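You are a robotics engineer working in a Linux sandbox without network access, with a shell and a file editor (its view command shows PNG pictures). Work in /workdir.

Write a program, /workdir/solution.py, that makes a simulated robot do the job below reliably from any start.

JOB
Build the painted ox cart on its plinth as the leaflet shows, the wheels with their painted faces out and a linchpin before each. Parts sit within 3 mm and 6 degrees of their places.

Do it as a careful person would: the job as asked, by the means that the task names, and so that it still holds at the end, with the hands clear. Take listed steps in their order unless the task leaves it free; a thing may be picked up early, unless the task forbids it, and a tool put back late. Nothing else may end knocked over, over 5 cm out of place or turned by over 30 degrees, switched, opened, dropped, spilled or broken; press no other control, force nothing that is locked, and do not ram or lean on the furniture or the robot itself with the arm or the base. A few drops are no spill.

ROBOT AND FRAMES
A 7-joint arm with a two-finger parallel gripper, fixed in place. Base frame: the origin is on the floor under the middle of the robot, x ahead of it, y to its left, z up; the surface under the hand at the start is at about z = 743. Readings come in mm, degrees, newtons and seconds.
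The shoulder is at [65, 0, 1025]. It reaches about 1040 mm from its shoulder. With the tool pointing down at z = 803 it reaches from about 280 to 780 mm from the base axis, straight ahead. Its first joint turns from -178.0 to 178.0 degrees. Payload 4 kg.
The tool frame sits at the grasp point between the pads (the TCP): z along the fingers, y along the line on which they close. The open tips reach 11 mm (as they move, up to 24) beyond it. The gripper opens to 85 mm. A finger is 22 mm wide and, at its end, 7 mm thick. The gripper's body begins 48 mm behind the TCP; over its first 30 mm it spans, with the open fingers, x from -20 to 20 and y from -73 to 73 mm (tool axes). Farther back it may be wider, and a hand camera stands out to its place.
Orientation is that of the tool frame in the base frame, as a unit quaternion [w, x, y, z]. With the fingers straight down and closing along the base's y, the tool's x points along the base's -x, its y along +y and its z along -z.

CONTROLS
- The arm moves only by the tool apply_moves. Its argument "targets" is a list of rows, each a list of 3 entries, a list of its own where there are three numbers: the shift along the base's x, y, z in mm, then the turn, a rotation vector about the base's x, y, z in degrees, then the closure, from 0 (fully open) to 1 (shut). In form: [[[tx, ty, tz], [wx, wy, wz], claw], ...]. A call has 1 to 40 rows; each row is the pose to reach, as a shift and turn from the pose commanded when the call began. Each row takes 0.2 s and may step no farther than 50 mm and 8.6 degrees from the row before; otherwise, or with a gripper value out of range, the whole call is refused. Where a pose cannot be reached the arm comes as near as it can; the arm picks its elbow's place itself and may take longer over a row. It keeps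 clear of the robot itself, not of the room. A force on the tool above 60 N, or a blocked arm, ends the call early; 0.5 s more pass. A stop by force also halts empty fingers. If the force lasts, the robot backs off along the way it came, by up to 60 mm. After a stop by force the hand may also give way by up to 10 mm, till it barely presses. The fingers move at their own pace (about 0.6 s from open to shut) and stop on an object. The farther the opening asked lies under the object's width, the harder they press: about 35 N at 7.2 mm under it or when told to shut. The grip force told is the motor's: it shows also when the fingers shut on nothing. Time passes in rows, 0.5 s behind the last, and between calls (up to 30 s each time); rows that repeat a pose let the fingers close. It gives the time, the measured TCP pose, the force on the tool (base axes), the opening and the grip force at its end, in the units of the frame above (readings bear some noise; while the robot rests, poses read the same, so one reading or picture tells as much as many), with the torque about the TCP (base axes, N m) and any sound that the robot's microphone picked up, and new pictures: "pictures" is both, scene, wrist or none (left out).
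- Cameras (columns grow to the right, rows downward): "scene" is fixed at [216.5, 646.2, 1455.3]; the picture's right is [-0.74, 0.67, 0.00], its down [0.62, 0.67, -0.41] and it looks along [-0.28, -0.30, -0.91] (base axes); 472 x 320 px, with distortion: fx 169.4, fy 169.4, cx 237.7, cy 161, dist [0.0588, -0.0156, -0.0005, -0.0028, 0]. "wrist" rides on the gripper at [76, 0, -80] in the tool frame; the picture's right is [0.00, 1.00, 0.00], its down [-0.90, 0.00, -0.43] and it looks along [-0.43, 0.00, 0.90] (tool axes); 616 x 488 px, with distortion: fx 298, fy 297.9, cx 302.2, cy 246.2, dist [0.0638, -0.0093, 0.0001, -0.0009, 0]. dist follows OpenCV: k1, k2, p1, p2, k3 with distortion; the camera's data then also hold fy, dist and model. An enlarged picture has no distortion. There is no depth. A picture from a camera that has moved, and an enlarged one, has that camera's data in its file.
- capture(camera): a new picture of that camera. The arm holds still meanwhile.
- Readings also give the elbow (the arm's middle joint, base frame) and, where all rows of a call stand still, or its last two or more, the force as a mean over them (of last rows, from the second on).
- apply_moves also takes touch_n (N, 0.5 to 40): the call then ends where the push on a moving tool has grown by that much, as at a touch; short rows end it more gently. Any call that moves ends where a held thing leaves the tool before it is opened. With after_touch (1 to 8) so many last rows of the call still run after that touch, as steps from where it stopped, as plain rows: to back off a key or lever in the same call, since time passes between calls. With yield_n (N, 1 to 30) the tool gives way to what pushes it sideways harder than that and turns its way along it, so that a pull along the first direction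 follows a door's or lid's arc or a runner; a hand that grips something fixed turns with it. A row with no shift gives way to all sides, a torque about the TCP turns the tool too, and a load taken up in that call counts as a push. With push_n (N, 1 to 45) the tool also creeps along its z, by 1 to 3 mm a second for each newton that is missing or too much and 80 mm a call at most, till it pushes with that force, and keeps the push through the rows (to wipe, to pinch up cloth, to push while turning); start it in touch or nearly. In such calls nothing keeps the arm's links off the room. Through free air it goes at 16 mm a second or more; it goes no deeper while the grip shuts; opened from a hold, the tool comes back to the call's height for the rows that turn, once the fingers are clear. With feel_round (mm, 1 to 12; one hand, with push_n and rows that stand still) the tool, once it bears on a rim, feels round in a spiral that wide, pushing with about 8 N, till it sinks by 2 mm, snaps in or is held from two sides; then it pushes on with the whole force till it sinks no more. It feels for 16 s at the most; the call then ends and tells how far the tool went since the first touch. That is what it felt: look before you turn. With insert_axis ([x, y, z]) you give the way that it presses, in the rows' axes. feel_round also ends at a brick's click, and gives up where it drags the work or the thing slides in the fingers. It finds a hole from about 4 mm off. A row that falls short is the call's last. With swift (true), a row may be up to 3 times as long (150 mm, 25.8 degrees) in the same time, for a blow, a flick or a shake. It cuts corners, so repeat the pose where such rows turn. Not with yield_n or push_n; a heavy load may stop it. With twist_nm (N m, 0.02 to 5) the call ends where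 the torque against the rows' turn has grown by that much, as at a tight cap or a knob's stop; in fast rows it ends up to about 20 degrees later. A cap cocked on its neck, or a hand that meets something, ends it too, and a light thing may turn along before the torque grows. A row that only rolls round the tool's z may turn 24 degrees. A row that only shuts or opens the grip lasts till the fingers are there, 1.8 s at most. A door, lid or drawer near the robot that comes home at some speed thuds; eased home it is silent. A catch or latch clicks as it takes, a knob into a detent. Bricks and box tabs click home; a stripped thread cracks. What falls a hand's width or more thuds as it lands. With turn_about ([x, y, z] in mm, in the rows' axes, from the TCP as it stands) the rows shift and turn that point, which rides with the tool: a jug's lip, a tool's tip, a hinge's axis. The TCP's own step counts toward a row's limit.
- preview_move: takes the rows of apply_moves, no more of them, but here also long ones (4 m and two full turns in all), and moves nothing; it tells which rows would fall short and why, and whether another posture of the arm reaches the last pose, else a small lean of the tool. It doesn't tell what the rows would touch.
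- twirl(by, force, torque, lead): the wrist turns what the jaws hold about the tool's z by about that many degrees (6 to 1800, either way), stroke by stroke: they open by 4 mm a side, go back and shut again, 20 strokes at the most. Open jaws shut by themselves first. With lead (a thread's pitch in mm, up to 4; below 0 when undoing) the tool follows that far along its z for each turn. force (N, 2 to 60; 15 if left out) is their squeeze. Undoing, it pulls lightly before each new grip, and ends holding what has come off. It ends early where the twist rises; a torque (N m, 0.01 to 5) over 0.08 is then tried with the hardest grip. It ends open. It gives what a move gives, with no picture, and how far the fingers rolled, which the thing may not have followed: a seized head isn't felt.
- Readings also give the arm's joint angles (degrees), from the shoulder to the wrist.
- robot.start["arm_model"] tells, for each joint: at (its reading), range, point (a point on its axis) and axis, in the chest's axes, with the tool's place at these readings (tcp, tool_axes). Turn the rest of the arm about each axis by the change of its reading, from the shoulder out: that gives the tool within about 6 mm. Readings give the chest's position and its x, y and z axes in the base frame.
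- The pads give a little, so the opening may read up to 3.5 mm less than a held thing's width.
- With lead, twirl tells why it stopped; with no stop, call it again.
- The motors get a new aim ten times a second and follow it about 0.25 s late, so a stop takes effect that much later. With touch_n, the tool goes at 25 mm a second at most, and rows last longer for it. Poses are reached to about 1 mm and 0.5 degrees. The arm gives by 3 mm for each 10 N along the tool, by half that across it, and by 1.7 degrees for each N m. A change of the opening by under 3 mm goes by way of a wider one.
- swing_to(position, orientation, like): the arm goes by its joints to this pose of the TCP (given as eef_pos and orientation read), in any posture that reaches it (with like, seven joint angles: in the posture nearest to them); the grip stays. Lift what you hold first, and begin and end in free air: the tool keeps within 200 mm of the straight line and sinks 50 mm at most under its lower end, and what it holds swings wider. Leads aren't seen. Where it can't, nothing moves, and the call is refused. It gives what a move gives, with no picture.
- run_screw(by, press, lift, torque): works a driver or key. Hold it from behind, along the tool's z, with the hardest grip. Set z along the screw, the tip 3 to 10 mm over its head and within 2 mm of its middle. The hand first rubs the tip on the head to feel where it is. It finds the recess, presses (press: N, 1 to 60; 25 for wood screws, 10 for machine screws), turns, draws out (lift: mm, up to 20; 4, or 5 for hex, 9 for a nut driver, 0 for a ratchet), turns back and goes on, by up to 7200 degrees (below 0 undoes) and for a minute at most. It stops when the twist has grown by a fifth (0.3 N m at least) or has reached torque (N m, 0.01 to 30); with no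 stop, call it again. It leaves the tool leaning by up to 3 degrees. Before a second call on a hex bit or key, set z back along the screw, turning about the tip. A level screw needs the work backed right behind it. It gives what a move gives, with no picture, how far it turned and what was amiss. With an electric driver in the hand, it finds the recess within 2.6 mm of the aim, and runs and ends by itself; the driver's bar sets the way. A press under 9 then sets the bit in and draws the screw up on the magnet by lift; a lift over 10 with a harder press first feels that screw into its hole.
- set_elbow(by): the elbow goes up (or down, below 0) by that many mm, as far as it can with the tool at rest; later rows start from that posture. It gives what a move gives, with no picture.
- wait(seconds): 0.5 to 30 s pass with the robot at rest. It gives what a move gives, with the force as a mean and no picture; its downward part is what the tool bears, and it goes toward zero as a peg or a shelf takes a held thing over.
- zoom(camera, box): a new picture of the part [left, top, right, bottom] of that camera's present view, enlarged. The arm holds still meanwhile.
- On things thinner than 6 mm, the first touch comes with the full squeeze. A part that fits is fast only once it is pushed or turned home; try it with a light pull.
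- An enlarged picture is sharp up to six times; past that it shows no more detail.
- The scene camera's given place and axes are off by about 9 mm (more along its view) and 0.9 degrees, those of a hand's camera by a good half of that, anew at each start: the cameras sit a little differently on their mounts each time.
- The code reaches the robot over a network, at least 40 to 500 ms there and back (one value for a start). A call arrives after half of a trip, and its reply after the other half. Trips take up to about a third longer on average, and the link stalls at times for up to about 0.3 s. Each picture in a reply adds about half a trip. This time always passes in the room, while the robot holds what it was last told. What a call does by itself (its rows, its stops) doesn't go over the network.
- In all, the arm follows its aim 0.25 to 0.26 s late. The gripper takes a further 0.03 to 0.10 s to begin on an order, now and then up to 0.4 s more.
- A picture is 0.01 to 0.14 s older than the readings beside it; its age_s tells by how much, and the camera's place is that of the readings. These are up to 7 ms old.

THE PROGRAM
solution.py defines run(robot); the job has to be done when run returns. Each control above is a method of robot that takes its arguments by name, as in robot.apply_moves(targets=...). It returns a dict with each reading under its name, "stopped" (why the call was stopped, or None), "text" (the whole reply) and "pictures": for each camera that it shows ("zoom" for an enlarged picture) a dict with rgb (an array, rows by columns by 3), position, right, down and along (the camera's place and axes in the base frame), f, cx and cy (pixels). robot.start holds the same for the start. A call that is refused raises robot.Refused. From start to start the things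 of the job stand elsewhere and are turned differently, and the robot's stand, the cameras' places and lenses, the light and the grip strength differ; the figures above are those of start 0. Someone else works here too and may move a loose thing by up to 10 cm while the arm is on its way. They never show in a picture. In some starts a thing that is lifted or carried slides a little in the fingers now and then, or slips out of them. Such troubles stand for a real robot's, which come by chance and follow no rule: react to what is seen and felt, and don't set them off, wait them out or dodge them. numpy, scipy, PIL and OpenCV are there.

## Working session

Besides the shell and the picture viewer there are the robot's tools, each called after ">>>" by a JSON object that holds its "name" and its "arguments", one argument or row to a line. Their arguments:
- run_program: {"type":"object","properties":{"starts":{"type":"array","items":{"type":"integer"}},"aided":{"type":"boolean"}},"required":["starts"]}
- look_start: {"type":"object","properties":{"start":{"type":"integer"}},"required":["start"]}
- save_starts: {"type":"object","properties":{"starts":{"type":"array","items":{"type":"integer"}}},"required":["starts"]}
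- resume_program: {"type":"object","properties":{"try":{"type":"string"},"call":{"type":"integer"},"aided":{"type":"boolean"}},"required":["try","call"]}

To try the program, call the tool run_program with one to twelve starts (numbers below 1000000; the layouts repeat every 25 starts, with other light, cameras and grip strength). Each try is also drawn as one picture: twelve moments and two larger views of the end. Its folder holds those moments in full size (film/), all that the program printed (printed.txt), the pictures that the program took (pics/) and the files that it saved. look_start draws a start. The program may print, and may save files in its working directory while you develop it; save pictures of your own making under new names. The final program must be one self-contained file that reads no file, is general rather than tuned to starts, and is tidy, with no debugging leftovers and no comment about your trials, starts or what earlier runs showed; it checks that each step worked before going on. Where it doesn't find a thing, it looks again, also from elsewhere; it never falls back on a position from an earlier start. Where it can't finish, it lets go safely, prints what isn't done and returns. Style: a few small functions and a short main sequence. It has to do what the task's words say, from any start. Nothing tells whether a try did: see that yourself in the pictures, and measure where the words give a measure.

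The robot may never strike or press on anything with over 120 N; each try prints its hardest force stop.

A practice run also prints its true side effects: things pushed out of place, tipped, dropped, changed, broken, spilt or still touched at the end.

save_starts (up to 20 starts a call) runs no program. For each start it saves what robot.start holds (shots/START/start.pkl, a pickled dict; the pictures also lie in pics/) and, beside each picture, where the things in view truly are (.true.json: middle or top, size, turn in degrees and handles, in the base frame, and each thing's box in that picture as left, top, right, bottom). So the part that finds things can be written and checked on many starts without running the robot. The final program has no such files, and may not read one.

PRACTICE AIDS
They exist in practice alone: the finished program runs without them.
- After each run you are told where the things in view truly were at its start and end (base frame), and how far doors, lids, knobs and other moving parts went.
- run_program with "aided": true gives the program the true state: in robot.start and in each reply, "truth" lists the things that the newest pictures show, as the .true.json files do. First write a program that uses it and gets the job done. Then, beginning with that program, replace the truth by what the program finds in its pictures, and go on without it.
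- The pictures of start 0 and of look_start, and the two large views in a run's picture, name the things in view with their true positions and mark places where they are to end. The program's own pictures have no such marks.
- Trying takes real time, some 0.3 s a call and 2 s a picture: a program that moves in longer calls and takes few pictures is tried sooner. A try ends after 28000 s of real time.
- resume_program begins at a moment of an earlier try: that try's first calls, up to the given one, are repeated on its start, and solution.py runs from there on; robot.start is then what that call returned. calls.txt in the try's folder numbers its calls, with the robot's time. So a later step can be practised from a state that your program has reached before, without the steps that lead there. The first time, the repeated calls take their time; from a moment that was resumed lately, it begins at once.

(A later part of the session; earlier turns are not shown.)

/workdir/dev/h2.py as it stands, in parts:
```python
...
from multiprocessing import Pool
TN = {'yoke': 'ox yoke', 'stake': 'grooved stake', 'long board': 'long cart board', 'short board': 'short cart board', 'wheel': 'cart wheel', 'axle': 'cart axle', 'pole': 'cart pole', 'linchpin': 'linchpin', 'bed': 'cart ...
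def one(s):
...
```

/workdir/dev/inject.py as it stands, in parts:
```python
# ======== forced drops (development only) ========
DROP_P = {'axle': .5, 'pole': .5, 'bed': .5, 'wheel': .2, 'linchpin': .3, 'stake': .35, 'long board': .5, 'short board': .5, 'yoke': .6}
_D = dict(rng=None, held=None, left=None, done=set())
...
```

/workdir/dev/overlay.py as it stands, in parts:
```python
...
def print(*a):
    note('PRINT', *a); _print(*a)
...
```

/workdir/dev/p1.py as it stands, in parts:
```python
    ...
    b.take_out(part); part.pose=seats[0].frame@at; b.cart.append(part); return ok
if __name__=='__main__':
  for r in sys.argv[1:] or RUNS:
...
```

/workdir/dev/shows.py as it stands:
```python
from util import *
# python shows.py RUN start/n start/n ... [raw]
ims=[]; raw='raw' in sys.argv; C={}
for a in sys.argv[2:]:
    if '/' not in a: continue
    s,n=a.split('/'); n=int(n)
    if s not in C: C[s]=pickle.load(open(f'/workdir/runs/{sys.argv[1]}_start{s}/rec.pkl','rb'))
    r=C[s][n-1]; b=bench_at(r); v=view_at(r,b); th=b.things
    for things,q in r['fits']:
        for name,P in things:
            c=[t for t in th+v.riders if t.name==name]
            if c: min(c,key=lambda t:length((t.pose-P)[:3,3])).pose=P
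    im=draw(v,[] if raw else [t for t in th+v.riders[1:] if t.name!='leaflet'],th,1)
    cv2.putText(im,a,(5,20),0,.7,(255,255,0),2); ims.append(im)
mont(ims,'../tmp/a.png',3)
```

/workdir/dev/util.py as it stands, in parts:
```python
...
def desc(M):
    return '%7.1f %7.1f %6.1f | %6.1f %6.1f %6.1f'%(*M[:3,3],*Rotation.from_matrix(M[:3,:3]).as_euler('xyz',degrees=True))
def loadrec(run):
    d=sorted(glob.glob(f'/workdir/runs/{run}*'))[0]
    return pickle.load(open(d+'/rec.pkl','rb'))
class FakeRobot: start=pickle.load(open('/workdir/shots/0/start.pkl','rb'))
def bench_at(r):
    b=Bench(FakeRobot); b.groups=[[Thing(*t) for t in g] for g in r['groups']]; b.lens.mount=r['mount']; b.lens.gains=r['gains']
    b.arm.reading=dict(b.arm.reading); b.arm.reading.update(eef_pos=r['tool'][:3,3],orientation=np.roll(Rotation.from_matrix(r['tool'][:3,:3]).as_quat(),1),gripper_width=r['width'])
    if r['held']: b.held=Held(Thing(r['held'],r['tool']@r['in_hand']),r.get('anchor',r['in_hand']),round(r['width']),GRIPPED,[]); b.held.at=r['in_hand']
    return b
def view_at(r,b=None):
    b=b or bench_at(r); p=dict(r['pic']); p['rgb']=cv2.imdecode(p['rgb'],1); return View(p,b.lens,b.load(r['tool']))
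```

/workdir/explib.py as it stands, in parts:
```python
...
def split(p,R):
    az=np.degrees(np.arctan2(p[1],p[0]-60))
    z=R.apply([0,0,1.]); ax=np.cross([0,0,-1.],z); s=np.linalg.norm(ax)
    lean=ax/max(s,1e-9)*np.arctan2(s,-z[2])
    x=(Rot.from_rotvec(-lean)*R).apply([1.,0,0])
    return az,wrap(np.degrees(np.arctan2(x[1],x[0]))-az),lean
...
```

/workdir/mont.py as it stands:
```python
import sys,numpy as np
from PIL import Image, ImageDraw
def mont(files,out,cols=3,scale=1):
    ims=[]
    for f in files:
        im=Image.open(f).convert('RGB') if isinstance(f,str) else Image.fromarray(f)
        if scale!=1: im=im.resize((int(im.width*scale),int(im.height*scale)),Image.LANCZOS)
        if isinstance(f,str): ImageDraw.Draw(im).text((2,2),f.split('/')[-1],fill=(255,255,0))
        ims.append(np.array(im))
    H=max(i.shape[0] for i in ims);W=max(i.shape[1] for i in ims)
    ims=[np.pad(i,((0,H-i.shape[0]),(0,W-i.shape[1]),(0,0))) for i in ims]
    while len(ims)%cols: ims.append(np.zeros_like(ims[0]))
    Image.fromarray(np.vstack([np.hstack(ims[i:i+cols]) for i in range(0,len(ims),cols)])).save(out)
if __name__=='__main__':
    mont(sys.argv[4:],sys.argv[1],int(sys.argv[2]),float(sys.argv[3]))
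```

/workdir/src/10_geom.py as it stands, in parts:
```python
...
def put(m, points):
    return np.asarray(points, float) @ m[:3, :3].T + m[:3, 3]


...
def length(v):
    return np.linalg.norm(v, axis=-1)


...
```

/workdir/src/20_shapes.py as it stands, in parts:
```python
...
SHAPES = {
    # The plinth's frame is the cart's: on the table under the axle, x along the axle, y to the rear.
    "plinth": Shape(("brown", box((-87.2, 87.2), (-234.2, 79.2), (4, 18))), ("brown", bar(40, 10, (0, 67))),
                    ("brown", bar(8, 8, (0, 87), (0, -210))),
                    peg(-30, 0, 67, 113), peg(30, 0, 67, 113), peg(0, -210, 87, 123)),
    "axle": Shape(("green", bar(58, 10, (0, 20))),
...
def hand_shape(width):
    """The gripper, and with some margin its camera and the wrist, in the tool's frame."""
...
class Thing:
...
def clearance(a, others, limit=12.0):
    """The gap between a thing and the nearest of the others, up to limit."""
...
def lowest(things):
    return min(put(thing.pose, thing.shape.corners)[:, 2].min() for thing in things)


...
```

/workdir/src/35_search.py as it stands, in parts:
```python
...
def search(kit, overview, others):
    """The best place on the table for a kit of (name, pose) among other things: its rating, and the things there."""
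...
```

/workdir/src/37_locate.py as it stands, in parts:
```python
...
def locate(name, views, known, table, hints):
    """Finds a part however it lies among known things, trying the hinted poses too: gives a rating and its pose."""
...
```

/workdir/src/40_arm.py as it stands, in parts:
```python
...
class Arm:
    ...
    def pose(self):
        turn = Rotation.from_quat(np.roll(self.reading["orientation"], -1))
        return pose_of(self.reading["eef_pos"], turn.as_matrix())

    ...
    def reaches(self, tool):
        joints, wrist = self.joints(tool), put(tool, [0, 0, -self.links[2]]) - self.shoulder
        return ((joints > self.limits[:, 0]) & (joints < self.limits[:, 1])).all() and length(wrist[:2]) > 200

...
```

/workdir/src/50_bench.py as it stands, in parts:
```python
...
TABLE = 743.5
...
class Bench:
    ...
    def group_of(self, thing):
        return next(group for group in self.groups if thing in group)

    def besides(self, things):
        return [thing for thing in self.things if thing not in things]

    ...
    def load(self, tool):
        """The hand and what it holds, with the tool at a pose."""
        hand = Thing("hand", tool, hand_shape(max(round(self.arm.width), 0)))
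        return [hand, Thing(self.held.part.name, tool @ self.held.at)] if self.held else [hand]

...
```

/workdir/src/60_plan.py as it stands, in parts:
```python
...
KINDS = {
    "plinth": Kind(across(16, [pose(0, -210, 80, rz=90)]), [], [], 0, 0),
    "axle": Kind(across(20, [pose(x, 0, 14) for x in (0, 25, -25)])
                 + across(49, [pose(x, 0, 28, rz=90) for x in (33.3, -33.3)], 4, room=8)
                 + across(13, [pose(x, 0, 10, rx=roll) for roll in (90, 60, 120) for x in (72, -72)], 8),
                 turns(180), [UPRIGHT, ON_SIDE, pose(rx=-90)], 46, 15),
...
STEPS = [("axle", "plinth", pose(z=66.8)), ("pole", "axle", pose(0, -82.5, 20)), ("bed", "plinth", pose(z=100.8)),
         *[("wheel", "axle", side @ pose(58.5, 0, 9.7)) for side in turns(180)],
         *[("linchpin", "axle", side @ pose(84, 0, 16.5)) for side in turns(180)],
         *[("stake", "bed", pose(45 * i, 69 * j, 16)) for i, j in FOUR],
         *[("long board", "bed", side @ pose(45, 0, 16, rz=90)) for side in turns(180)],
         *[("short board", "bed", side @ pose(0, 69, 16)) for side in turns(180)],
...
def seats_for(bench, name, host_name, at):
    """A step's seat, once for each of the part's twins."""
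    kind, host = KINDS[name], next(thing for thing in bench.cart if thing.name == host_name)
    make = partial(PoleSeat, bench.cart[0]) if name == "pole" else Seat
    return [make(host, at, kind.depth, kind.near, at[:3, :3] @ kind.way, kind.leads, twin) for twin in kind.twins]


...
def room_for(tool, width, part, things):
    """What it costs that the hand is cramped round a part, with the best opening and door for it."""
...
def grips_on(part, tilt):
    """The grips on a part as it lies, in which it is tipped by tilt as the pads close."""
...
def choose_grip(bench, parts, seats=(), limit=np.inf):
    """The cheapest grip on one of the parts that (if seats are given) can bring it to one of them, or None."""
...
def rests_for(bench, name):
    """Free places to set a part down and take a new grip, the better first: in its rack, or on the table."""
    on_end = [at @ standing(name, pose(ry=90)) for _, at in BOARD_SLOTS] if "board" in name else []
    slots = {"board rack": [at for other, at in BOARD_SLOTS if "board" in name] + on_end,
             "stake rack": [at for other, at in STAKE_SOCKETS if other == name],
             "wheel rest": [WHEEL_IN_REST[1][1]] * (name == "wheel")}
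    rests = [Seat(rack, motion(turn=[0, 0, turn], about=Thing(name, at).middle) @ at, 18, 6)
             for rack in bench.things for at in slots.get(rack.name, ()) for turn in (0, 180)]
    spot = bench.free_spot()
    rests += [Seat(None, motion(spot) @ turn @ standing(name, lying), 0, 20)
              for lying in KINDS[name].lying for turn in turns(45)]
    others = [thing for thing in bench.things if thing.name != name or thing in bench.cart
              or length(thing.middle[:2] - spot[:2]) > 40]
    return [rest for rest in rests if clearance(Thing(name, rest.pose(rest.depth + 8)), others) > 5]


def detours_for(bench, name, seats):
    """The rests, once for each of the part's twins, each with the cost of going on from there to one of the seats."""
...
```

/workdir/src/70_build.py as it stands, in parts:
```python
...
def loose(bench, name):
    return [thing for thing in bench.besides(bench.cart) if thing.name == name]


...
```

```bash
cd /workdir/dev && cat > last.py <<'E'
import sys,re,glob
# first look numbers of the last locate in each start
for s in sys.argv[2:]:
    L=[l for l in open(f'/workdir/runs/{sys.argv[1]}_start{s}/log.txt')]
    i=max(k for k,l in enumerate(L) if 'DROPPED' in l) if any('DROPPED' in l for l in L) else 0
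    print('==',s,L[i][12:].strip(), [l[12:].strip() for l in L[i-3:i] if 'INJECT' in l])
    for l in [l for l in L[i:] if ' locate ' in l or ' plan ' in l][:4]: print('   ',l[12:150].strip())
E
python last.py 024 6 7 10 11 14 18 19 20 22 23
```

```text
== 6 DROPPED long board [512.4 13.5 955.0 | 0.1 -0.1 -1.4] []
    locate long board [165, 166, 167] 0.97 [519.8 56.8 745.3 | 61.4 0.1 -1.4] Terr [-0.9  0.8  3. ] tilt 65 t5
    locate long board [168, 169] 0.87 [519.3 57.2 745.5 | 64.5 -0.2 -1.3] Terr [-1.4  0.5  1.8] tilt 65 t3
    locate long board [170, 171, 172] 0.94 [519.4 57.1 745.9 | 64.6 0.6 -1.3] Terr [-1.1  0.3  2.1] tilt 65 t4
    locate long board [173, 174] 0.87 [519.4 57.3 746.4 | 65.9 0.2 -1.4] Terr [-1.3  0.2  1.9] tilt 65 t3
== 7 DROPPED long board [350.0 590.8 949.6 | 0.1 -0.1 -54.4] []
    locate long board [151, 152, 153] 0.46 [10.6 662.3 770.9 | 56.3 20.3 60.9] Terr [-302.2   72.1   23.9] tilt 90 t4
    locate long board [154, 155, 156] 0.22 [343.6 626.4 753.7 | -58.4 5.8 -141.6] Terr [20.6 21.8  6.7] tilt 90 t3
    locate long board [151, 152, 153, 157, 158, 159, 160, 161] 0.36 [283.4 919.1 746.6 | -33.6 7.1 -141.9] Terr [-46.6 320.8   9. ] tilt 90 t8
    locate long board [162] 0.27 [313.3 940.3 821.1 | -146.1 66.2 77.7] Terr [-46.4 338.1  47.7] tilt 90 t1
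== 10 DROPPED long board [556.2 362.0 949.5 | -0.0 -0.0 -141.9] ['INJECT long board apply_moves']
    locate long board [158, 159, 160] 0.30 [951.9 362.3 821.9 | 26.6 53.5 -103.9] Terr [387.3 -27.8 -48.7] tilt 137 t3
    locate long board [158, 159, 160, 161, 162, 163, 164, 165] 0.43 [952.0 358.1 798.7 | 89.4 -23.0 62.5] Terr [433.3 -28.2 -88. ] tilt 137 t7
    locate long board [158, 159, 160, 161, 162, 163, 164, 165, 166, 167, 168, 169] 0.31 [1011.2 344.2 795.0 | -90.0 0.0 61.4] Terr [438.2 -13.
    locate long board [170, 171, 172] 0.42 [952.8 354.1 807.5 | 105.3 90.0 0.0] Terr [398.7 -47.5 -79.5] tilt 137 t3
== 11 DROPPED long board [248.6 629.2 956.3 | 0.1 0.1 -68.1] []
    locate long board [146, 147, 148] 0.48 [190.1 970.7 807.6 | -45.0 90.0 0.0] Terr [-42.1 347.5  29.6] tilt 0 t2
    locate long board [146, 147, 148, 149, 150, 151, 152, 153] 0.39 [890.6 347.6 781.3 | 86.5 -4.7 44.0] Terr [ 642.9   59.4 -130.8] tilt 51 t
    locate long board [154] 0.66 [964.5 415.0 961.3 | 114.3 -18.9 -53.6] Terr [675.4 129.   35.3] tilt 51 t1
    plan long board 49.72 [253.7 283.7 934.4 | -129.2 0.1 -137.0] lean 50.76 5 21 [0.0 0.0 0.0 | 0.0 0.0 0.0] 32
== 14 DROPPED stake [298.5 344.8 979.9 | 0.0 0.0 133.9] []
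    locate stake [122, 123, 124] 0.84 [281.9 315.2 752.5 | -137.3 -90.0 0.0] Terr [-0.9  0.9  0.5] tilt 90 t4
    locate stake [125, 126] 0.98 [282.1 315.1 752.5 | -137.2 -90.0 0.0] Terr [-0.8  0.8  0.5] tilt 90 t3
    plan stake 0.00 [307.2 261.5 935.8 | -180.0 0.0 -45.7] lean 0.00 18 34 [0.0 -0.0 0.0 | -0.0 0.0 0.0] 0
    locate stake [128, 129, 130] 0.84 [304.5 258.2 874.3 | -3.5 -38.3 133.1] Terr [-1.1 -0.4 -0.1] tilt 38 t5
== 18 DROPPED long board [257.7 672.8 867.0 | 0.0 0.0 -31.5] ['INJECT long board apply_moves']
    locate long board [163, 164, 165] 0.90 [266.2 698.8 773.7 | -115.6 -0.6 -32.2] Terr [1.1 1.2 2.4] tilt 115 t3
    locate long board [166, 167, 168] 0.84 [266.6 698.5 772.7 | 115.3 -0.1 148.0] Terr [1.3 1.  1.6] tilt 115 t4
    plan long board 49.75 [524.9 368.4 933.7 | -129.1 0.3 39.7] lean 50.94 5 21 [-0.0 -0.0 0.0 | -0.0 0.0 -0.0] 24
    locate long board [177, 178, 179] 0.95 [266.4 698.8 773.7 | 115.9 -0.0 147.9] Terr [1.1 1.2 2.3] tilt 115 t4
== 19 DROPPED long board [338.5 598.6 940.6 | 0.0 -0.1 -35.7] []
    locate long board [134, 135, 136] 0.93 [342.4 609.4 763.7 | 90.0 -0.0 144.4] Terr [-0.8  0.4  0.7] tilt 90 t4
    locate long board [137, 138, 139] 0.94 [342.4 609.4 763.8 | 90.0 0.0 144.3] Terr [-0.6  0.4  0.8] tilt 90 t4
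    plan long board 50.07 [308.0 267.4 932.9 | -127.2 -0.0 -134.6] lean 52.85 5 21 [-0.0 0.0 0.0 | -0.0 0.0 -0.0] 28
    locate long board [148, 149, 150] 0.98 [342.5 609.5 763.6 | 90.0 0.0 144.4] Terr [-0.5  0.5  0.6] tilt 90 t4
== 20 DROPPED long board [555.3 -30.3 955.0 | 0.1 -0.2 -2.4] ['INJECT long board swing_to']
    locate long board [158, 159, 160] 0.14 [260.5 373.9 752.4 | -12.5 3.8 -94.0] Terr [-296.   374.4 -107.6] tilt 0 t3
    locate long board [158, 159, 160, 161, 162, 163, 164, 165] 0.76 [562.7 -2.5 860.5 | 0.0 -0.0 177.8] Terr [-0.3  0.5  1.2] tilt 0 t10
    locate long board [166, 167, 168] 0.84 [562.7 -2.7 860.4 | 0.0 -0.0 177.7] Terr [-0.3  0.3  1.1] tilt 0 t5
    plan long board 2.81 [562.5 -6.9 921.5 | -176.0 0.0 -2.3] lean 4.00 5 49 [0.0 0.0 0.0 | -4.0 0.0 0.0] 0
== 22 DROPPED long board [565.4 55.6 976.4 | 0.0 -6.2 -52.9] []
    locate long board [162, 163, 164] 0.14 [863.8 -86.9 901.6 | -180.0 -0.0 -4.1] Terr [203.8  20.1  97.8] tilt 180 t3
    locate long board [162, 163, 164, 165, 166, 167, 168, 169] 0.24 [780.3 -365.5 775.8 | -90.0 0.0 177.8] Terr [ 119.1 -289.2    2.8] tilt 18
    locate long board [162, 163, 164, 165, 166, 167, 168, 169, 170, 171, 172, 173] 0.63 [658.6 -106.4 805.0 | 180.0 0.0 101.8] Terr [-1.4  0.6
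    locate long board [174, 175, 176] 0.82 [659.1 -106.5 805.0 | -180.0 -0.0 101.6] Terr [-0.9  0.5  1.3] tilt 180 t5
== 23 DROPPED long board [516.0 -38.3 954.7 | -0.1 0.2 -176.0] []
    locate long board [150, 151, 152] 0.93 [524.0 10.6 746.1 | -90.0 -0.0 -176.6] Terr [ -0.2  -3.1 -10.9] tilt 65 t4
    locate long board [153, 154] 0.86 [524.0 9.0 746.0 | 67.5 0.3 3.4] Terr [-0.2 -2.3  0.8] tilt 65 t3
    locate long board [155, 156, 157] 0.96 [524.4 8.7 744.3 | 61.7 0.5 3.6] Terr [ 0.2 -1.3  1.9] tilt 65 t4
    locate long board [158, 159] 0.91 [524.4 8.7 744.9 | 60.7 -0.5 3.8] Terr [-0.  -1.1  2.9] tilt 65 t3
```

```bash
cd /workdir/dev && python shows.py 024 6/165 7/151 10/158 11/146 14/125 18/166 19/137 20/166 21/110 raw
```

```text
(no output)
```

View /workdir/tmp/a.png

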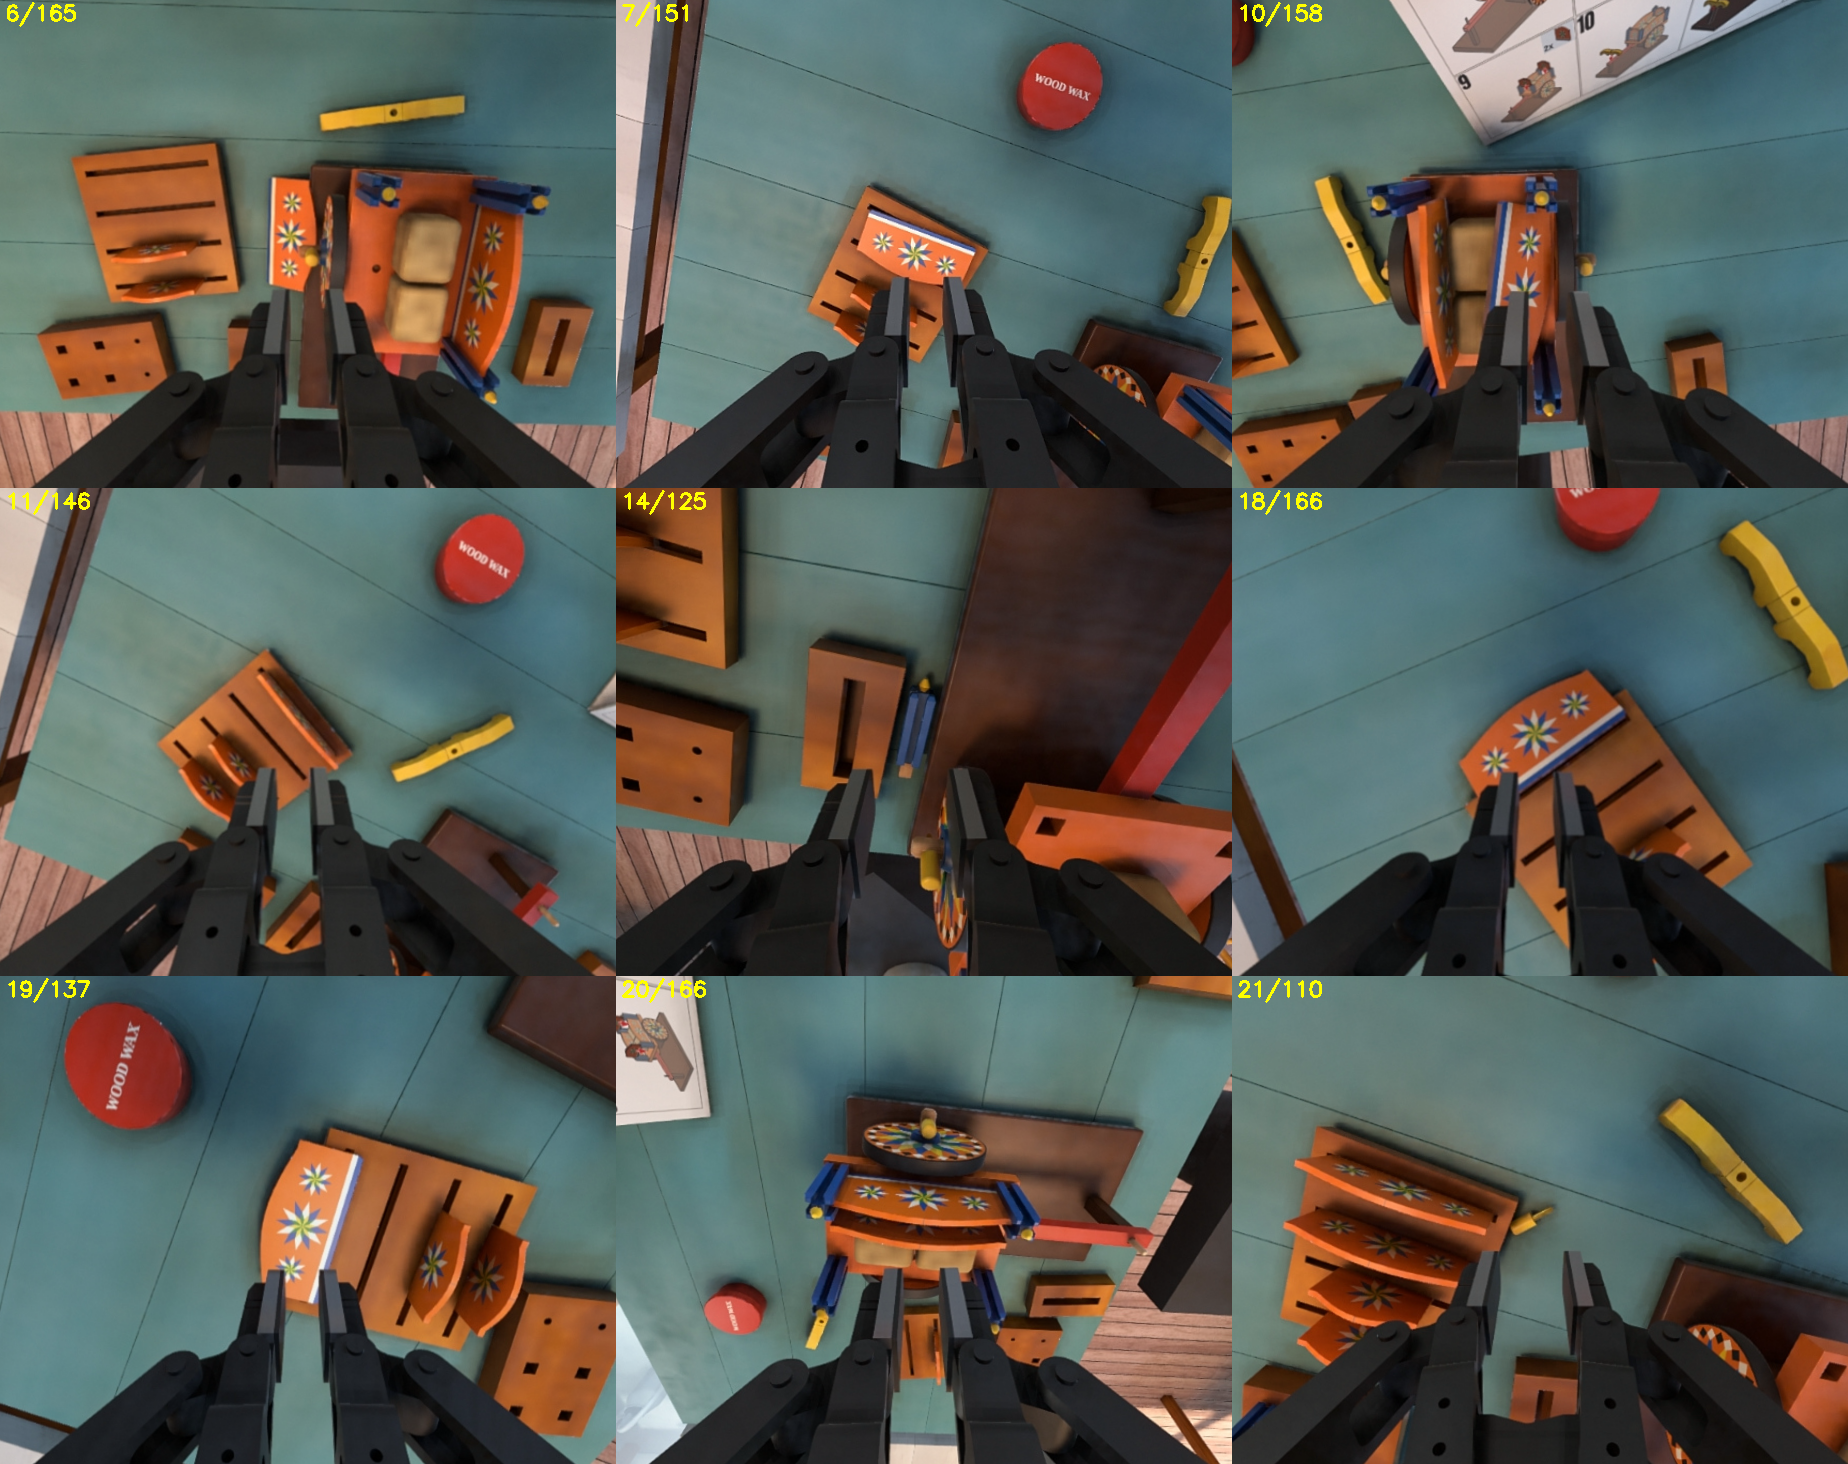

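```bash
cd /workdir/dev && cat > drops.py <<'E'
import sys,re,glob
# the sequence of events per part name in each start, in short
want=sys.argv[2:]
for d in sorted(glob.glob(f'/workdir/runs/{sys.argv[1]}*'),key=lambda d:int(d.split('start')[1])):
    out={}; name=None; last=None
    for l in open(d+'/log.txt'):
        t=None
        if m:=re.search(r' plan (.*?) (\d+)\.\d+ \[.*lean (\d+)\.\d+ (\d+) \d+ \[.*\] (\d+)',l): name=m[1]; t=f'P{m[2]}/l{m[3]}/w{m[4]}'+('d' if int(m[5]) else '')
        elif 'DROPPED' in l: t='DROP'
        elif m:=re.search(r' locate (.*?) \[(\d+).*?\] (\S+) \[(\S+) (\S+) (\S+) \|.*?\] (Terr \[(.*?)\] tilt (\d+))?',l):
            name=m[1]; e=max(abs(float(x)) for x in m[8].split()) if m[8] else -1
            t=f'L{m[2]}:{m[3]}'+(f't{m[9]}' if e<6 else 'X')
        elif m:=re.search(r' confirm (\S+) ',l): t=f'C{m[1]}'
        elif m:=re.search(r' gap (\S+) (\S+) ',l): t='g%d'%float(m[2])
        elif m:=re.search(r'Setback: (.*)\.',l):
            t=None if 'forced' in l or 'slipped' in l else '!'+' '.join(w for w in m[1].split() if w not in('the','there','is','that','long','short','board','to','its'))[:22]
        elif m:=re.search(r' (drag|push) ',l): t=m[1].upper()
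        if t and name:
            o=out.setdefault(name,[])
            if len(o)<int(34): o.append(t)
    for n,o in out.items():
        if (not want or n in want) and any(t[0] in 'DL!' for t in o): print(d.split('start')[1],n+':',' '.join(o))
E
python drops.py 024 "long board" stake | cut -c1-420
```

```text
6 stake: P0/l0/w18 DROP L105:0.77t0 L108:0.85t0 P0/l0/w18 g-1 C0.91 P0/l0/w18 g0 C0.84 P0/l0/w18 DROP L130:0.88t0 L133:0.95t0 P0/l0/w18 DROP L139:0.87t90 L142:0.88t90 P39/l24/w18d g0 C0.81
6 long board: P0/l0/w5 DROP L157:0.56t0 L160:0.67t0 P0/l0/w5 DROP L165:0.97t65 L168:0.87t65 !no grip brings seat L170:0.94t65 L173:0.87t65 !no grip brings seat L175:0.94t65 L178:0.87t65 !no grip brings seat L180:0.92t65 L183:0.87t65 !no grip brings seat L185:0.97t65 L188:0.87t65 !no grip brings seat L190:0.93t65 L193:0.82t65 !no grip brings seat L195:0.92t65 L198:0.89t65 !no grip brings seat L200:0.94t65 L203:0.84t65
7 stake: P0/l0/w18 DROP L79:0.92t0 L82:0.87t0 P0/l0/w18 DROP L87:0.80t0 L90:0.97t0 P0/l0/w18 DROP L96:0.80t0 L99:0.81t0 P0/l0/w18 DROP L105:0.84t76 L108:0.90t76 P0/l0/w18 g0 C0.89 P14/l14/w18d g0 C0.84 P6/l40/w18 g2 g5 C0.75
7 long board: P0/l0/w5 DROP L143:0.61t0 L146:0.73t0 P0/l0/w5 DROP L151:0.46X L154:0.22X L151:0.36X L162:0.27X L151:0.88t90 L167:0.87t90 !no grip brings seat L170:0.79t90 L173:0.85t90 !no grip brings seat L176:0.77t90 L179:0.87t90 !no grip brings seat L182:0.80t90 L185:0.84t90 !no grip brings seat L188:0.75t90 L191:0.84t90 !no grip brings seat L194:0.78t90 L197:0.85t90 !no grip brings seat L200:0.80t90 L203:0.79t90 !n
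9 stake: P0/l0/w18 DROP L80:0.87t9 L83:0.90t9 P0/l0/w18 DROP L88:0.83t0 L91:0.94t0 P0/l0/w18 DROP L96:0.88t43 L99:0.84t43 P1/l0/w18 g47 g41 g29 g23 g19 g19 g19 !stake does not go home g69 g67 g67 g67 g67 g66 g6 !stake does not go home !stake rack not where i g33 g33 g33 g32
10 stake: P0/l10/w18 DROP L91:0.88t90 L94:0.85t90 P0/l10/w18 g-2 C0.87 P0/l0/w18 DROP L108:0.72t0 L111:0.86t0 P0/l10/w18 DROP L116:1.01t90 L119:0.93t90 P12/l10/w18d DROP L124:1.00t90 L127:0.97t90 P6/l40/w18 g0 C0.78 P17/l60/w18d g0 C0.73
10 long board: P0/l0/w5 DROP L149:0.43X L152:0.90t0 P0/l10/w5 DROP L158:0.30X L158:0.43X L158:0.31X !was not found L170:0.42X L173:0.23X L170:0.37X L179:0.18X L170:0.35X L184:0.23X !was not found L185:0.38X L188:0.39X L185:0.38X L194:0.34X L185:0.30X L199:0.37X !was not found L200:0.39X L203:0.31X L200:0.55X L209:0.25X L200:0.14X !was not found L214:0.43X L217:0.23X L214:0.39X L223:0.53X
11 stake: P0/l0/w18 DROP L85:0.68t0 L88:0.83t0 P0/l0/w18 DROP L93:0.74t0 L96:0.87t0 P0/l0/w18 DROP L101:0.90t0 L104:0.92t0 P0/l0/w18 g1 C0.86 P0/l0/w18 g0 C0.69 P0/l0/w18 g16 g12 g3 C0.79
11 long board: P0/l0/w5 DROP L138:0.92t51 L141:0.89t51 P45/l0/w5d DROP L146:0.48X L146:0.39X L154:0.66X P49/l50/w5d g8 C0.71 !no grip brings seat L163:0.20X L163:0.38X L169:0.45X L163:0.28X !was not found L171:0.05X L171:0.43X L177:0.70X !no grip brings seat L178:0.08X L178:0.35X L184:0.43X L178:0.41X L186:0.29X !was not found L187:0.08X L187:0.34X L193:0.41X L187:0.33X L195:0.27X !was not found
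14 stake: P0/l0/w18 DROP L92:0.27X L92:0.50t0 L100:0.80t0 P0/l0/w18 g-2 C0.76 P0/l0/w18 DROP L114:0.84t0 L117:0.85t0 P0/l0/w18 DROP L122:0.84t90 L125:0.98t90 P0/l0/w18 !stake not where it was L128:0.84t38 L131:0.85t38 P0/l0/w18 g1 C0.88 P1/l18/w18 g-1 C0.77 !no grip brings stake s L150:0.77t90 L153:0.99t90 !no grip brings stake s L155:0.73t90 L158:0.96t90 !no grip brings stake s L160:0.82t90
18 stake: P0/l0/w18 DROP L97:0.85t0 L100:0.80t0 P0/l0/w18 DROP L105:0.78t0 L108:0.91t0 P0/l0/w18 DROP L114:0.77t0 L117:0.86t0 P0/l0/w18 DROP L123:0.64X L126:0.83t0 P0/l0/w18 g-1 C0.71 P0/l0/w18 g1 C0.81
18 long board: P0/l0/w5 DROP L150:0.19X L150:0.88t51 L158:0.90t51 P45/l10/w5d DROP L163:0.90t115 L166:0.84t115 P49/l50/w5d g0 C0.66 !no grip brings seat L177:0.95t115 L180:0.82t115 !no grip brings seat L183:0.94t115 L186:0.81t115 !no grip brings seat L189:0.94t115 L192:0.82t115 !no grip brings seat L195:0.93t115 L198:0.82t115 !no grip brings seat L201:0.95t115 L204:0.82t115 !no grip brings seat L207:0.95t115 L210:0.8
19 stake: P0/l0/w18 DROP L77:0.86t0 L80:0.92t0 P0/l0/w18 DROP L85:0.74t0 L88:0.96t0 P0/l0/w18 DROP L93:0.79t0 L96:0.92t0 P0/l0/w18 g0 C0.82 P0/l0/w18 g0 C0.75 P0/l0/w18 g0 C0.85
19 long board: P0/l0/w5 DROP L126:0.92t53 L129:0.87t53 P45/l0/w5d DROP L134:0.93t90 L137:0.94t90 P50/l52/w5d g1 C0.62 !no grip brings seat L148:0.98t90 L151:0.93t90 !no grip brings seat L154:0.96t90 L157:0.93t90 !no grip brings seat L160:0.95t90 L163:0.91t90 !no grip brings seat L166:0.96t90 L169:0.94t90 !no grip brings seat L172:0.97t90 L175:0.92t90 !no grip brings seat L178:0.98t90 L181:0.94t90 !no grip brings seat
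20 stake: P0/l0/w18 DROP L75:0.73t0 L78:0.89t0 P0/l0/w18 !no clear way for hand !no clear way for hand g1 C0.96 P0/l0/w18 !no clear way for hand !no clear way for hand DROP L92:0.25X L92:0.22X L92:0.98t90 L104:0.96t90 P0/l0/w18 !no clear way for hand !no clear way for hand DROP L109:0.88t0 L112:0.82t0 P0/l0/w18 g-1 C0.83 P0/l0/w18 g1 C0.75 P0/l0/w18 g-1 C0.86 P6/l40/w18 g1
20 long board: P0/l0/w5 DROP L150:0.57t0 L153:0.77t0 P0/l0/w5 DROP L158:0.14X L158:0.76t0 L166:0.84t0 P2/l4/w5 !fingers did not get ho L171:0.75t18 L174:0.81t18 P31/l1/w5d !fingers did not get ho L179:0.34X L182:0.18X L179:0.37X L190:0.34X L179:0.63t0 L197:0.84t0 P1/l0/w5 !fingers did not get ho L202:0.71t0 L205:0.81t0 P1/l0/w5 !fingers did not get ho L210:0.78t17 L213:0.82t17 P31/l1/w5d !fingers did not get ho L218:
22 stake: P0/l0/w18 DROP L99:0.86t0 L102:0.95t0 P0/l0/w18 DROP L107:0.86t0 L110:0.94t0 P0/l0/w18 DROP L115:0.68t0 L118:0.92t0 P0/l0/w18 g0 C0.80 P0/l0/w18 g0 C0.72 P0/l0/w18 g1 C0.81
22 long board: P0/l0/w5 DROP L149:0.24X L149:0.49t0 L157:0.83t0 P0/l10/w5 DROP L162:0.14X L162:0.24X L162:0.63t180 L174:0.82t180 P0/l0/w5 g0 C0.65 P53/l30/w5d !no place for as it hel !no place for as it hel !no place for as it hel !no place for as it hel L187:0.42tNone L190:0.97tNone P53/l40/w5d !not where it was L194:0.36tNone L197:0.96tNone P53/l40/w5d !not where it was L202:0.37tNone L205:0.98tNone P53/l40/w5d !no
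23 stake: P0/l0/w18 DROP L87:0.87t0 L90:0.91t0 P0/l0/w18 DROP L95:0.80t0 L98:0.92t0 P0/l0/w18 g0 C0.86 P0/l0/w18 DROP L112:0.87t0 L115:0.93t0 P0/l0/w18 DROP L121:0.59X L124:0.81t116 P11/l47/w18d g13 g-1 C0.78
23 long board: P0/l0/w5 DROP L142:0.68t0 L145:0.64t0 P0/l0/w5 DROP L150:0.93X L153:0.86t65 !no grip brings seat L155:0.96t65 L158:0.91t65 !no grip brings seat L160:0.96t65 L163:0.94t65 !no grip brings seat L165:0.95t65 L168:0.86t65 !no grip brings seat L170:0.97t65 L173:0.86t65 !no grip brings seat L175:0.96t65 L178:0.91t65 !no grip brings seat L180:0.96t65 L183:0.89t65 !no grip brings seat L185:0.97t65 L188:0.93t65 
```

```bash
cd /workdir/dev && cat > pd.py <<'E'
from util import *
def note(*a): pass
def state(run,n):
    R=loadrec(run); r=R[n-1]; b=bench_at(r)
    b.area = ConvexHull(np.vstack([put(P, SHAPES[n].corners)[:, :2] for g in next(x for x in R if len(x['groups']) > 8)['groups'] for n, P in g])).equations
    b.table=np.median([lowest(g) for g in b.groups if 'rack' in g[0].name or g[0].name in('plinth','wheel rest')])
    for things,q in r['fits']:
        for name,P in things:
            c=[t for t in b.things if t.name==name and len(b.group_of(t))==1]
            if c and len(things)==1: c[-1].pose=P
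    b.arm.reading['gripper_width']=20
    return b
if __name__=='__main__':
    b=state(sys.argv[1],int(sys.argv[2])); step=int(sys.argv[3]); name=STEPS[step][0]
    seats=seats_for(b,*STEPS[step]); parts=loose(b,name); print(b.table,[desc(p.pose) for p in parts])
    t=time.time(); g=choose_grip(b,parts); print('any grip',g and (g.cost,g.width,desc(g.tool),g.opening),time.time()-t)
    t=time.time(); D=detours_for(b,name,seats); print(len(D),time.time()-t)
    for d in D[::len(KINDS[name].twins)]: print('  ',d.host and d.host.name,desc(d.pose()),round(d.cost,1))
    t=time.time(); g=choose_grip(b,parts,seats+D); print('grip',g and (g.cost,g.width,desc(g.tool),g.opening),time.time()-t)
E
python pd.py 024_start19 153 12
```

```text
743.7175938271519 ['  342.5   609.6  763.9 |   90.0    0.0  144.4']
any grip None 0.07454609870910645
28 2.4846091270446777
   board rack   322.7   583.5  748.7 |    0.0    0.0  -35.9 5.0
   board rack   322.7   583.5  748.7 |    0.0    0.0  144.1 5.0
   board rack   348.4   619.1  748.7 |    0.0    0.0  -35.9 5.0
   board rack   348.4   619.1  748.7 |    0.0    0.0  144.1 5.0
   board rack   297.7   601.5  812.3 |   35.9   90.0    0.0 12.0
   board rack   347.6   565.4  812.3 | -144.1   90.0    0.0 15.5
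   None   680.0   230.8  746.3 |   90.0    0.0    0.0 46.5
   None   658.3   221.7  746.3 |   90.0    0.0   45.0 46.8
   None   649.2   200.0  746.3 |   90.0    0.0   90.0 47.0
   None   658.3   178.3  746.3 |   90.0   -0.0  135.0 47.2
   None   680.0   169.2  746.3 |   90.0    0.0  180.0 47.5
   None   701.7   178.3  746.3 |   90.0    0.0 -135.0 47.8
   None   710.8   200.0  746.3 |   90.0    0.0  -90.0 48.0
   None   701.7   221.7  746.3 |   90.0   -0.0  -45.0 48.2
grip None 0.05417013168334961<sys>:0: UserWarning: Gimbal lock detected. Setting third angle to zero since it is not possible to uniquely determine all angles.
```

```bash
cd /workdir/dev && cat > t10.py <<'E'
from pd import *
b=state('024_start19',153); p=loose(b,'long board')[0]
G=list(grips_on(p,0)); print(len(G))
for g in sorted(G,key=lambda g:g.cost)[:8]:
    print(round(g.cost,1),g.width,desc(g.tool),b.arm.reaches(g.tool),room_for(g.tool,g.width,p,b.besides([p])))
    for op in (67,71,77):
        hand=Thing('hand',g.tool,hand_shape(op)); print('   ',op,clearance(hand,b.besides([p])),clearance(hand,[p]),lowest([hand])-TABLE)
print(p.shape.low,p.shape.high)
E
python t10.py 2>&1 | head -20
```

```text
0
[-63.6   -2.55   0.  ] [63.6   2.55 61.5 ]
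```

```bash
cd /workdir && sed -n 1,116p src/35_search.py
```

```text
def resemblance(tints, paint):
    if paint == PAINT["motley"]:
        return 0.5 * (1 - resemblance(tints, PAINT["table"]))
    miss = tints - TINTS[paint]
    return np.exp(np.einsum("...i,...i", miss, miss) / -0.012)


def spread_out(points, count):
    """The indices of so many of the points, as far apart as can be."""
    chosen, gap = [], length(points - points.mean(0))
    for _ in range(count):
        chosen.append(gap.argmax())
        gap = np.minimum(gap if len(chosen) > 1 else np.inf, length(points - points[chosen[-1]]))
    return chosen


def top_view(things):
    """For each paint, spots (x, y, height) that show from above of things on a table at z = 0, or around them."""
    corners = np.vstack([put(thing.pose, thing.shape.corners) for thing in things])
    first, last = corners.min(0)[:2] - 16, corners.max(0)[:2] + 16
    step = max(1.0, length(last - first) / 200)
    x, y = np.meshgrid(np.arange(first[0], last[0], step), np.arange(first[1], last[1], step))
    eye = np.r_[(first + last) / 2, 1e5]
    depth, paint = cast(things, eye, unit(np.c_[x.ravel(), y.ravel(), np.zeros(x.size)] - eye))
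    spots = np.c_[x.ravel(), y.ravel(), 8 * np.round(np.nan_to_num(eye[2] - depth, neginf=0) / 8)]
    covered, low = np.isfinite(depth), spots[:, 2] < 130
    inset, gap, low_gap = (step * cv2.distanceTransform(np.uint8(mask).reshape(x.shape), cv2.DIST_L2, 3).ravel()
                           for mask in (covered, ~covered, ~(covered & low)))
    usable = (inset > min(4, inset.max() / 4)) & low | (gap > 8) & (low_gap < 13)
    by_paint = {one: spots[usable & (paint == one)] for one in set(paint[usable]) - {PAINT["hole"], PAINT["motley"]}}
    return {one: own[spread_out(own[:, :2], int(min(np.sqrt(len(own)) * step, 50)) + 1)]
            for one, own in by_paint.items()}


def expectation(view, things):
    """Two maps at half the picture's size: how far off the known things are, and how well they explain its colours."""
    pixels = np.mgrid[0:view.size[0]:2, 0:view.size[1]:2].T
    coarse = pixels[::2, ::2]
    depth, paint = (cv2.resize(np.float32(one).reshape(coarse.shape[:2]), pixels.shape[1::-1], interpolation=0)
                    for one in cast(things, view.pose[:3, 3], view.rays(coarse.reshape(-1, 2))))
    tints, explained = tint(view.colours(pixels)), np.zeros_like(depth)
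    for one in set(np.unique(paint).astype(int)) - {PAINT["table"]}:
        near = cv2.dilate(np.uint8(paint == one), np.ones((5, 5))) > 0
        explained[near] = np.maximum(explained[near], resemblance(tints[near], one))
    return np.minimum(depth, 1e4), explained


class Overview:
    """Maps of a square of the table: how well the pictures show a paint that is new there, at a height over a cell."""

    def __init__(self, views, centre, half, table, known):
        self.views, self.table, self.cell = views, table, max(2.0, half / 150)
        self.expected = [expectation(view, known) for view in views]
        steps = np.arange(-half, half, self.cell)
        self.grid = np.stack(np.meshgrid(centre[0] + steps, centre[1] + steps, indexing="ij"), -1)
        self.size, self.border = len(steps), int(320 / self.cell)
        self.maps = {}

    def add_level(self, height, paints):
        points = np.dstack([self.grid, np.full((self.size, self.size), self.table + height)])
        likes, frees = [], []
        for view, maps in zip(self.views, self.expected):
            at = np.float32(view.project(points))
            depth, explained = (cv2.remap(one, at / 2, None, cv2.INTER_NEAREST) for one in maps)
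            free = cv2.remap(view.free, at / 4, None, cv2.INTER_LINEAR)
            free[depth < length(points - view.pose[:3, 3]) - 30] = 0
            tints = tint(view.colours(at))
            bare = resemblance(tints, PAINT["table"])
            likes.append([free * np.maximum(bare, explained) if paint == PAINT["table"] else
                          free * np.maximum(resemblance(tints, paint) - explained, 0) * (1 - bare ** 2)
                          for paint in paints])
            frees.append(free)
        for paint, like in zip(paints, np.swapaxes(likes, 0, 1)):
            like = like.max(0) if paint == PAINT["table"] else like.sum(0) / np.maximum(sum(frees), 1)
            self.maps[height, paint] = cv2.GaussianBlur(like + 0.1 * (1 - np.max(frees, 0)), (0, 0), 0.6)

    def scores(self, spots, yaws):
        """For each yaw: the mean, geometric over the paints, of the likeness at the spots when moved to each cell."""
        needed = {(height, paint) for paint, own in spots.items() for height in own[:, 2]}
        for level in {height for height, _ in needed - set(self.maps)}:
            self.add_level(level, [paint for height, paint in needed if height == level])
        padded = {key: np.pad(self.maps[key], self.border) for key in needed}
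        total = np.zeros((len(yaws), self.size, self.size), np.float32)
        for (k, yaw), (paint, own) in itertools.product(enumerate(yaws), spots.items()):
            cells = np.int32(put(pose(rz=yaw), own) / self.cell + self.border + 0.5)
            summed = sum(padded[height, paint][i:i + self.size, j:j + self.size]
                         for (i, j, _), height in zip(cells, own[:, 2]))
            total[k] += np.log(summed / len(own) + 0.03) * len(own) ** 0.5
        return np.exp(total / sum(len(own) ** 0.5 for own in spots.values()))

    def matches(self, things, others):
        """Free places for the things' common origin where the colours agree, the best first, each with its score."""
        yaws, near = np.arange(0, 360, 6), int(20 / self.cell)
        scores = self.scores(top_view(things), yaws)
        for other in others:
            cells = np.int32((put(other.pose, other.shape.corners)[:, :2] - self.grid[0, 0]) / self.cell)
            scores *= cv2.fillConvexPoly(np.ones_like(scores[0]), cv2.convexHull(cells[:, ::-1].copy()), 0)
        for _ in range(40):
            k, i, j = np.unravel_index(scores.argmax(), scores.shape)
            yield scores[k, i, j], pose(*self.grid[i, j], self.table, rz=yaws[k])
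            scores[np.abs(wrap(yaws - yaws[k])) < 50, max(i - near, 0):i + near, max(j - near, 0):j + near] = 0


def search(kit, overview, others):
    """The best place on the table for a kit of (name, pose) among other things: its rating, and the things there."""
    found = []
    for score, place in overview.matches([Thing(*item) for item in kit], others):
        things = [Thing(name, place @ at) for name, at in kit]
        if len(found) == 8 or any(rating ** 2 > score for rating, _ in found):
            break
        if clearance(things[0], others) > -4:
            quality = fit([Body(things, [10, 10, 0, 0, 0, 8])], overview.views, others + things, (12, 6, 3, 2))
            found.append((np.sqrt(quality * score) * (clearance(things[0], others) > -2), things))
    return max(found, key=lambda entry: entry[0], default=(0.0, []))
```

```bash
cd /workdir/dev && cat > l2.py <<'E'
from util import *
import re
from multiprocessing import Pool
TN = {'yoke': 'ox yoke', 'stake': 'grooved stake', 'long board': 'long cart board', 'short board': 'short cart board', 'wheel': 'cart wheel', 'axle': 'cart axle', 'pole': 'cart pole', 'linchpin': 'linchpin', 'bed': 'cart bed'}
def build_cases(runs):
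    """first-stage searches after each drop, with small copies of their views"""
    out=[]
    for d in sorted(g for run in runs for g in glob.glob(f'/workdir/runs/{run}*')):
        R=pickle.load(open(d+'/rec.pkl','rb')); armed=False; first=[r for r in R if r['n']<=9]
        for l in open(d+'/log.txt'):
            if 'DROPPED' in l: armed=True
            m=re.search(r' locate (.*?) \[(.*?)\] (\S+)',l)
            if m and armed:
                armed=False; ns=[int(x) for x in m[2].split(',')]; name=m[1]; r=R[ns[-1]-1]
                if not r['truth']: continue
                prev=next(x for x in R[:ns[0]-1][::-1] if not x['held'] and name not in x['doubted'])
                G=[[(n,P) for n,P in g] for g in r['groups']]; i=max(k for k,g in enumerate(G) if len(g)==1 and g[0][0]==name)
                hints=[G[i][0][1]]; del G[i]
                known=[put(P,SHAPES[n].middle) for g in G for n,P in g if n==name]
                hints+=[P for g in prev['groups'] for n,P in g if n==name and all(length(put(P,SHAPES[n].middle)-k)>5 for k in known)]
                T=[x for k in range(ns[0]-1,min(ns[-1]+14,len(R))) if R[k]['truth'] and name in R[k]['doubted'] and k<ns[-1]+14 for x in (R[k]['truth']['things'] if isinstance(R[k]['truth'],dict) else R[k]['truth']) if x['name']==TN[name] and all(length(k2-x['centre'])>7 for k2 in known)]
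                if not T: continue
                out.append(dict(id=d.split('/')[-1].replace('_start','/')+'/%d'%ns[0],name=name,recs=[R[n-1] for n in ns],G=G,hints=hints,true=np.array(T[0]['centre']),tilt=T[0]['tilt'],first=first if not out or out[-1]['dir']!=d else None,dir=d))
    for c in out:
        if c['first'] is None: c['first']=next(x['first'] for x in out if x['dir']==c['dir'])
    return out
def setup(c):
    b=bench_at(c['recs'][-1]); b.groups=[[Thing(*t) for t in g] for g in c['G']]; b.held=None
    views=[]
    for r in c['recs']:
        bb=bench_at(r); bb.lens=b.lens; views.append(view_at(r,bb))
    b.table=np.median([lowest(g) for g in b.groups if 'rack' in g[0].name or g[0].name in('plinth','wheel rest')])
    return b,views
def one(i):
    c=C[i]; b,views=setup(c); t=time.process_time()
    if 'table_top' in globals():
        fv=[]
        for r in c['first']:
            bb=bench_at(r); bb.lens=b.lens; fv.append(view_at(r,bb))
        q,P=locate(c['name'],views,b.things,table_top(fv,b.table),c['hints'])
    else: q,P=locate(c['name'],views,b.things,b.table,c['hints'])
    e=length(Thing(c['name'],P).middle-c['true'])
    return c['id'],c['name'],c['tilt'],q,e,time.process_time()-t
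if sys.argv[1:2]==['make']:
    C=build_cases(sys.argv[2:]); pickle.dump(C,open('l2.pkl','wb')); print(len(C)); sys.exit()
C=pickle.load(open('/workdir/dev/l2.pkl','rb'))
if __name__=='__main__':
    cv2.setNumThreads(1)
    I=[i for i,c in enumerate(C) if len(sys.argv)<2 or any(a in c['name'] or a==c['id'] for a in sys.argv[1:])]
    with Pool(2) as p: res=p.map(one,I,1)
    print(' '.join('%s %s t%d q%.2f e%d;'%(i[4:],n[:5],t,q,e) for i,n,t,q,e,_ in res if e>6 or q<0.6))
    print('ok %d/%d'%(sum(r[4]<6 for r in res),len(res)),'mean q',np.mean([r[3] for r in res if r[4]<6]).round(2),'time',np.mean([r[5] for r in res]).round(1))
E
export OMP_NUM_THREADS=1 OPENBLAS_NUM_THREADS=1; python l2.py make 023 024 && python l2.py
```

```text
76
15/218 long  t0 q0.47 e28; 10/149 long  t0 q0.49 e17; 10/158 long  t137 q0.43 e417; 11/85 stake t0 q0.33 e3; 11/146 long  t0 q0.38 e334; 20/92 stake t90 q0.21 e330; 20/150 long  t0 q0.23 e28; 20/158 long  t0 q0.14 e27; 22/115 stake t0 q0.57 e6; 22/149 long  t0 q0.43 e7; 22/162 long  t180 q0.19 e193; 23/142 long  t0 q0.28 e26; 6/157 long  t0 q0.36 e7; 7/143 long  t0 q0.40 e19; 7/151 long  t90 q0.48 e295;
ok 62/76 mean q 0.85 time 3.5
```

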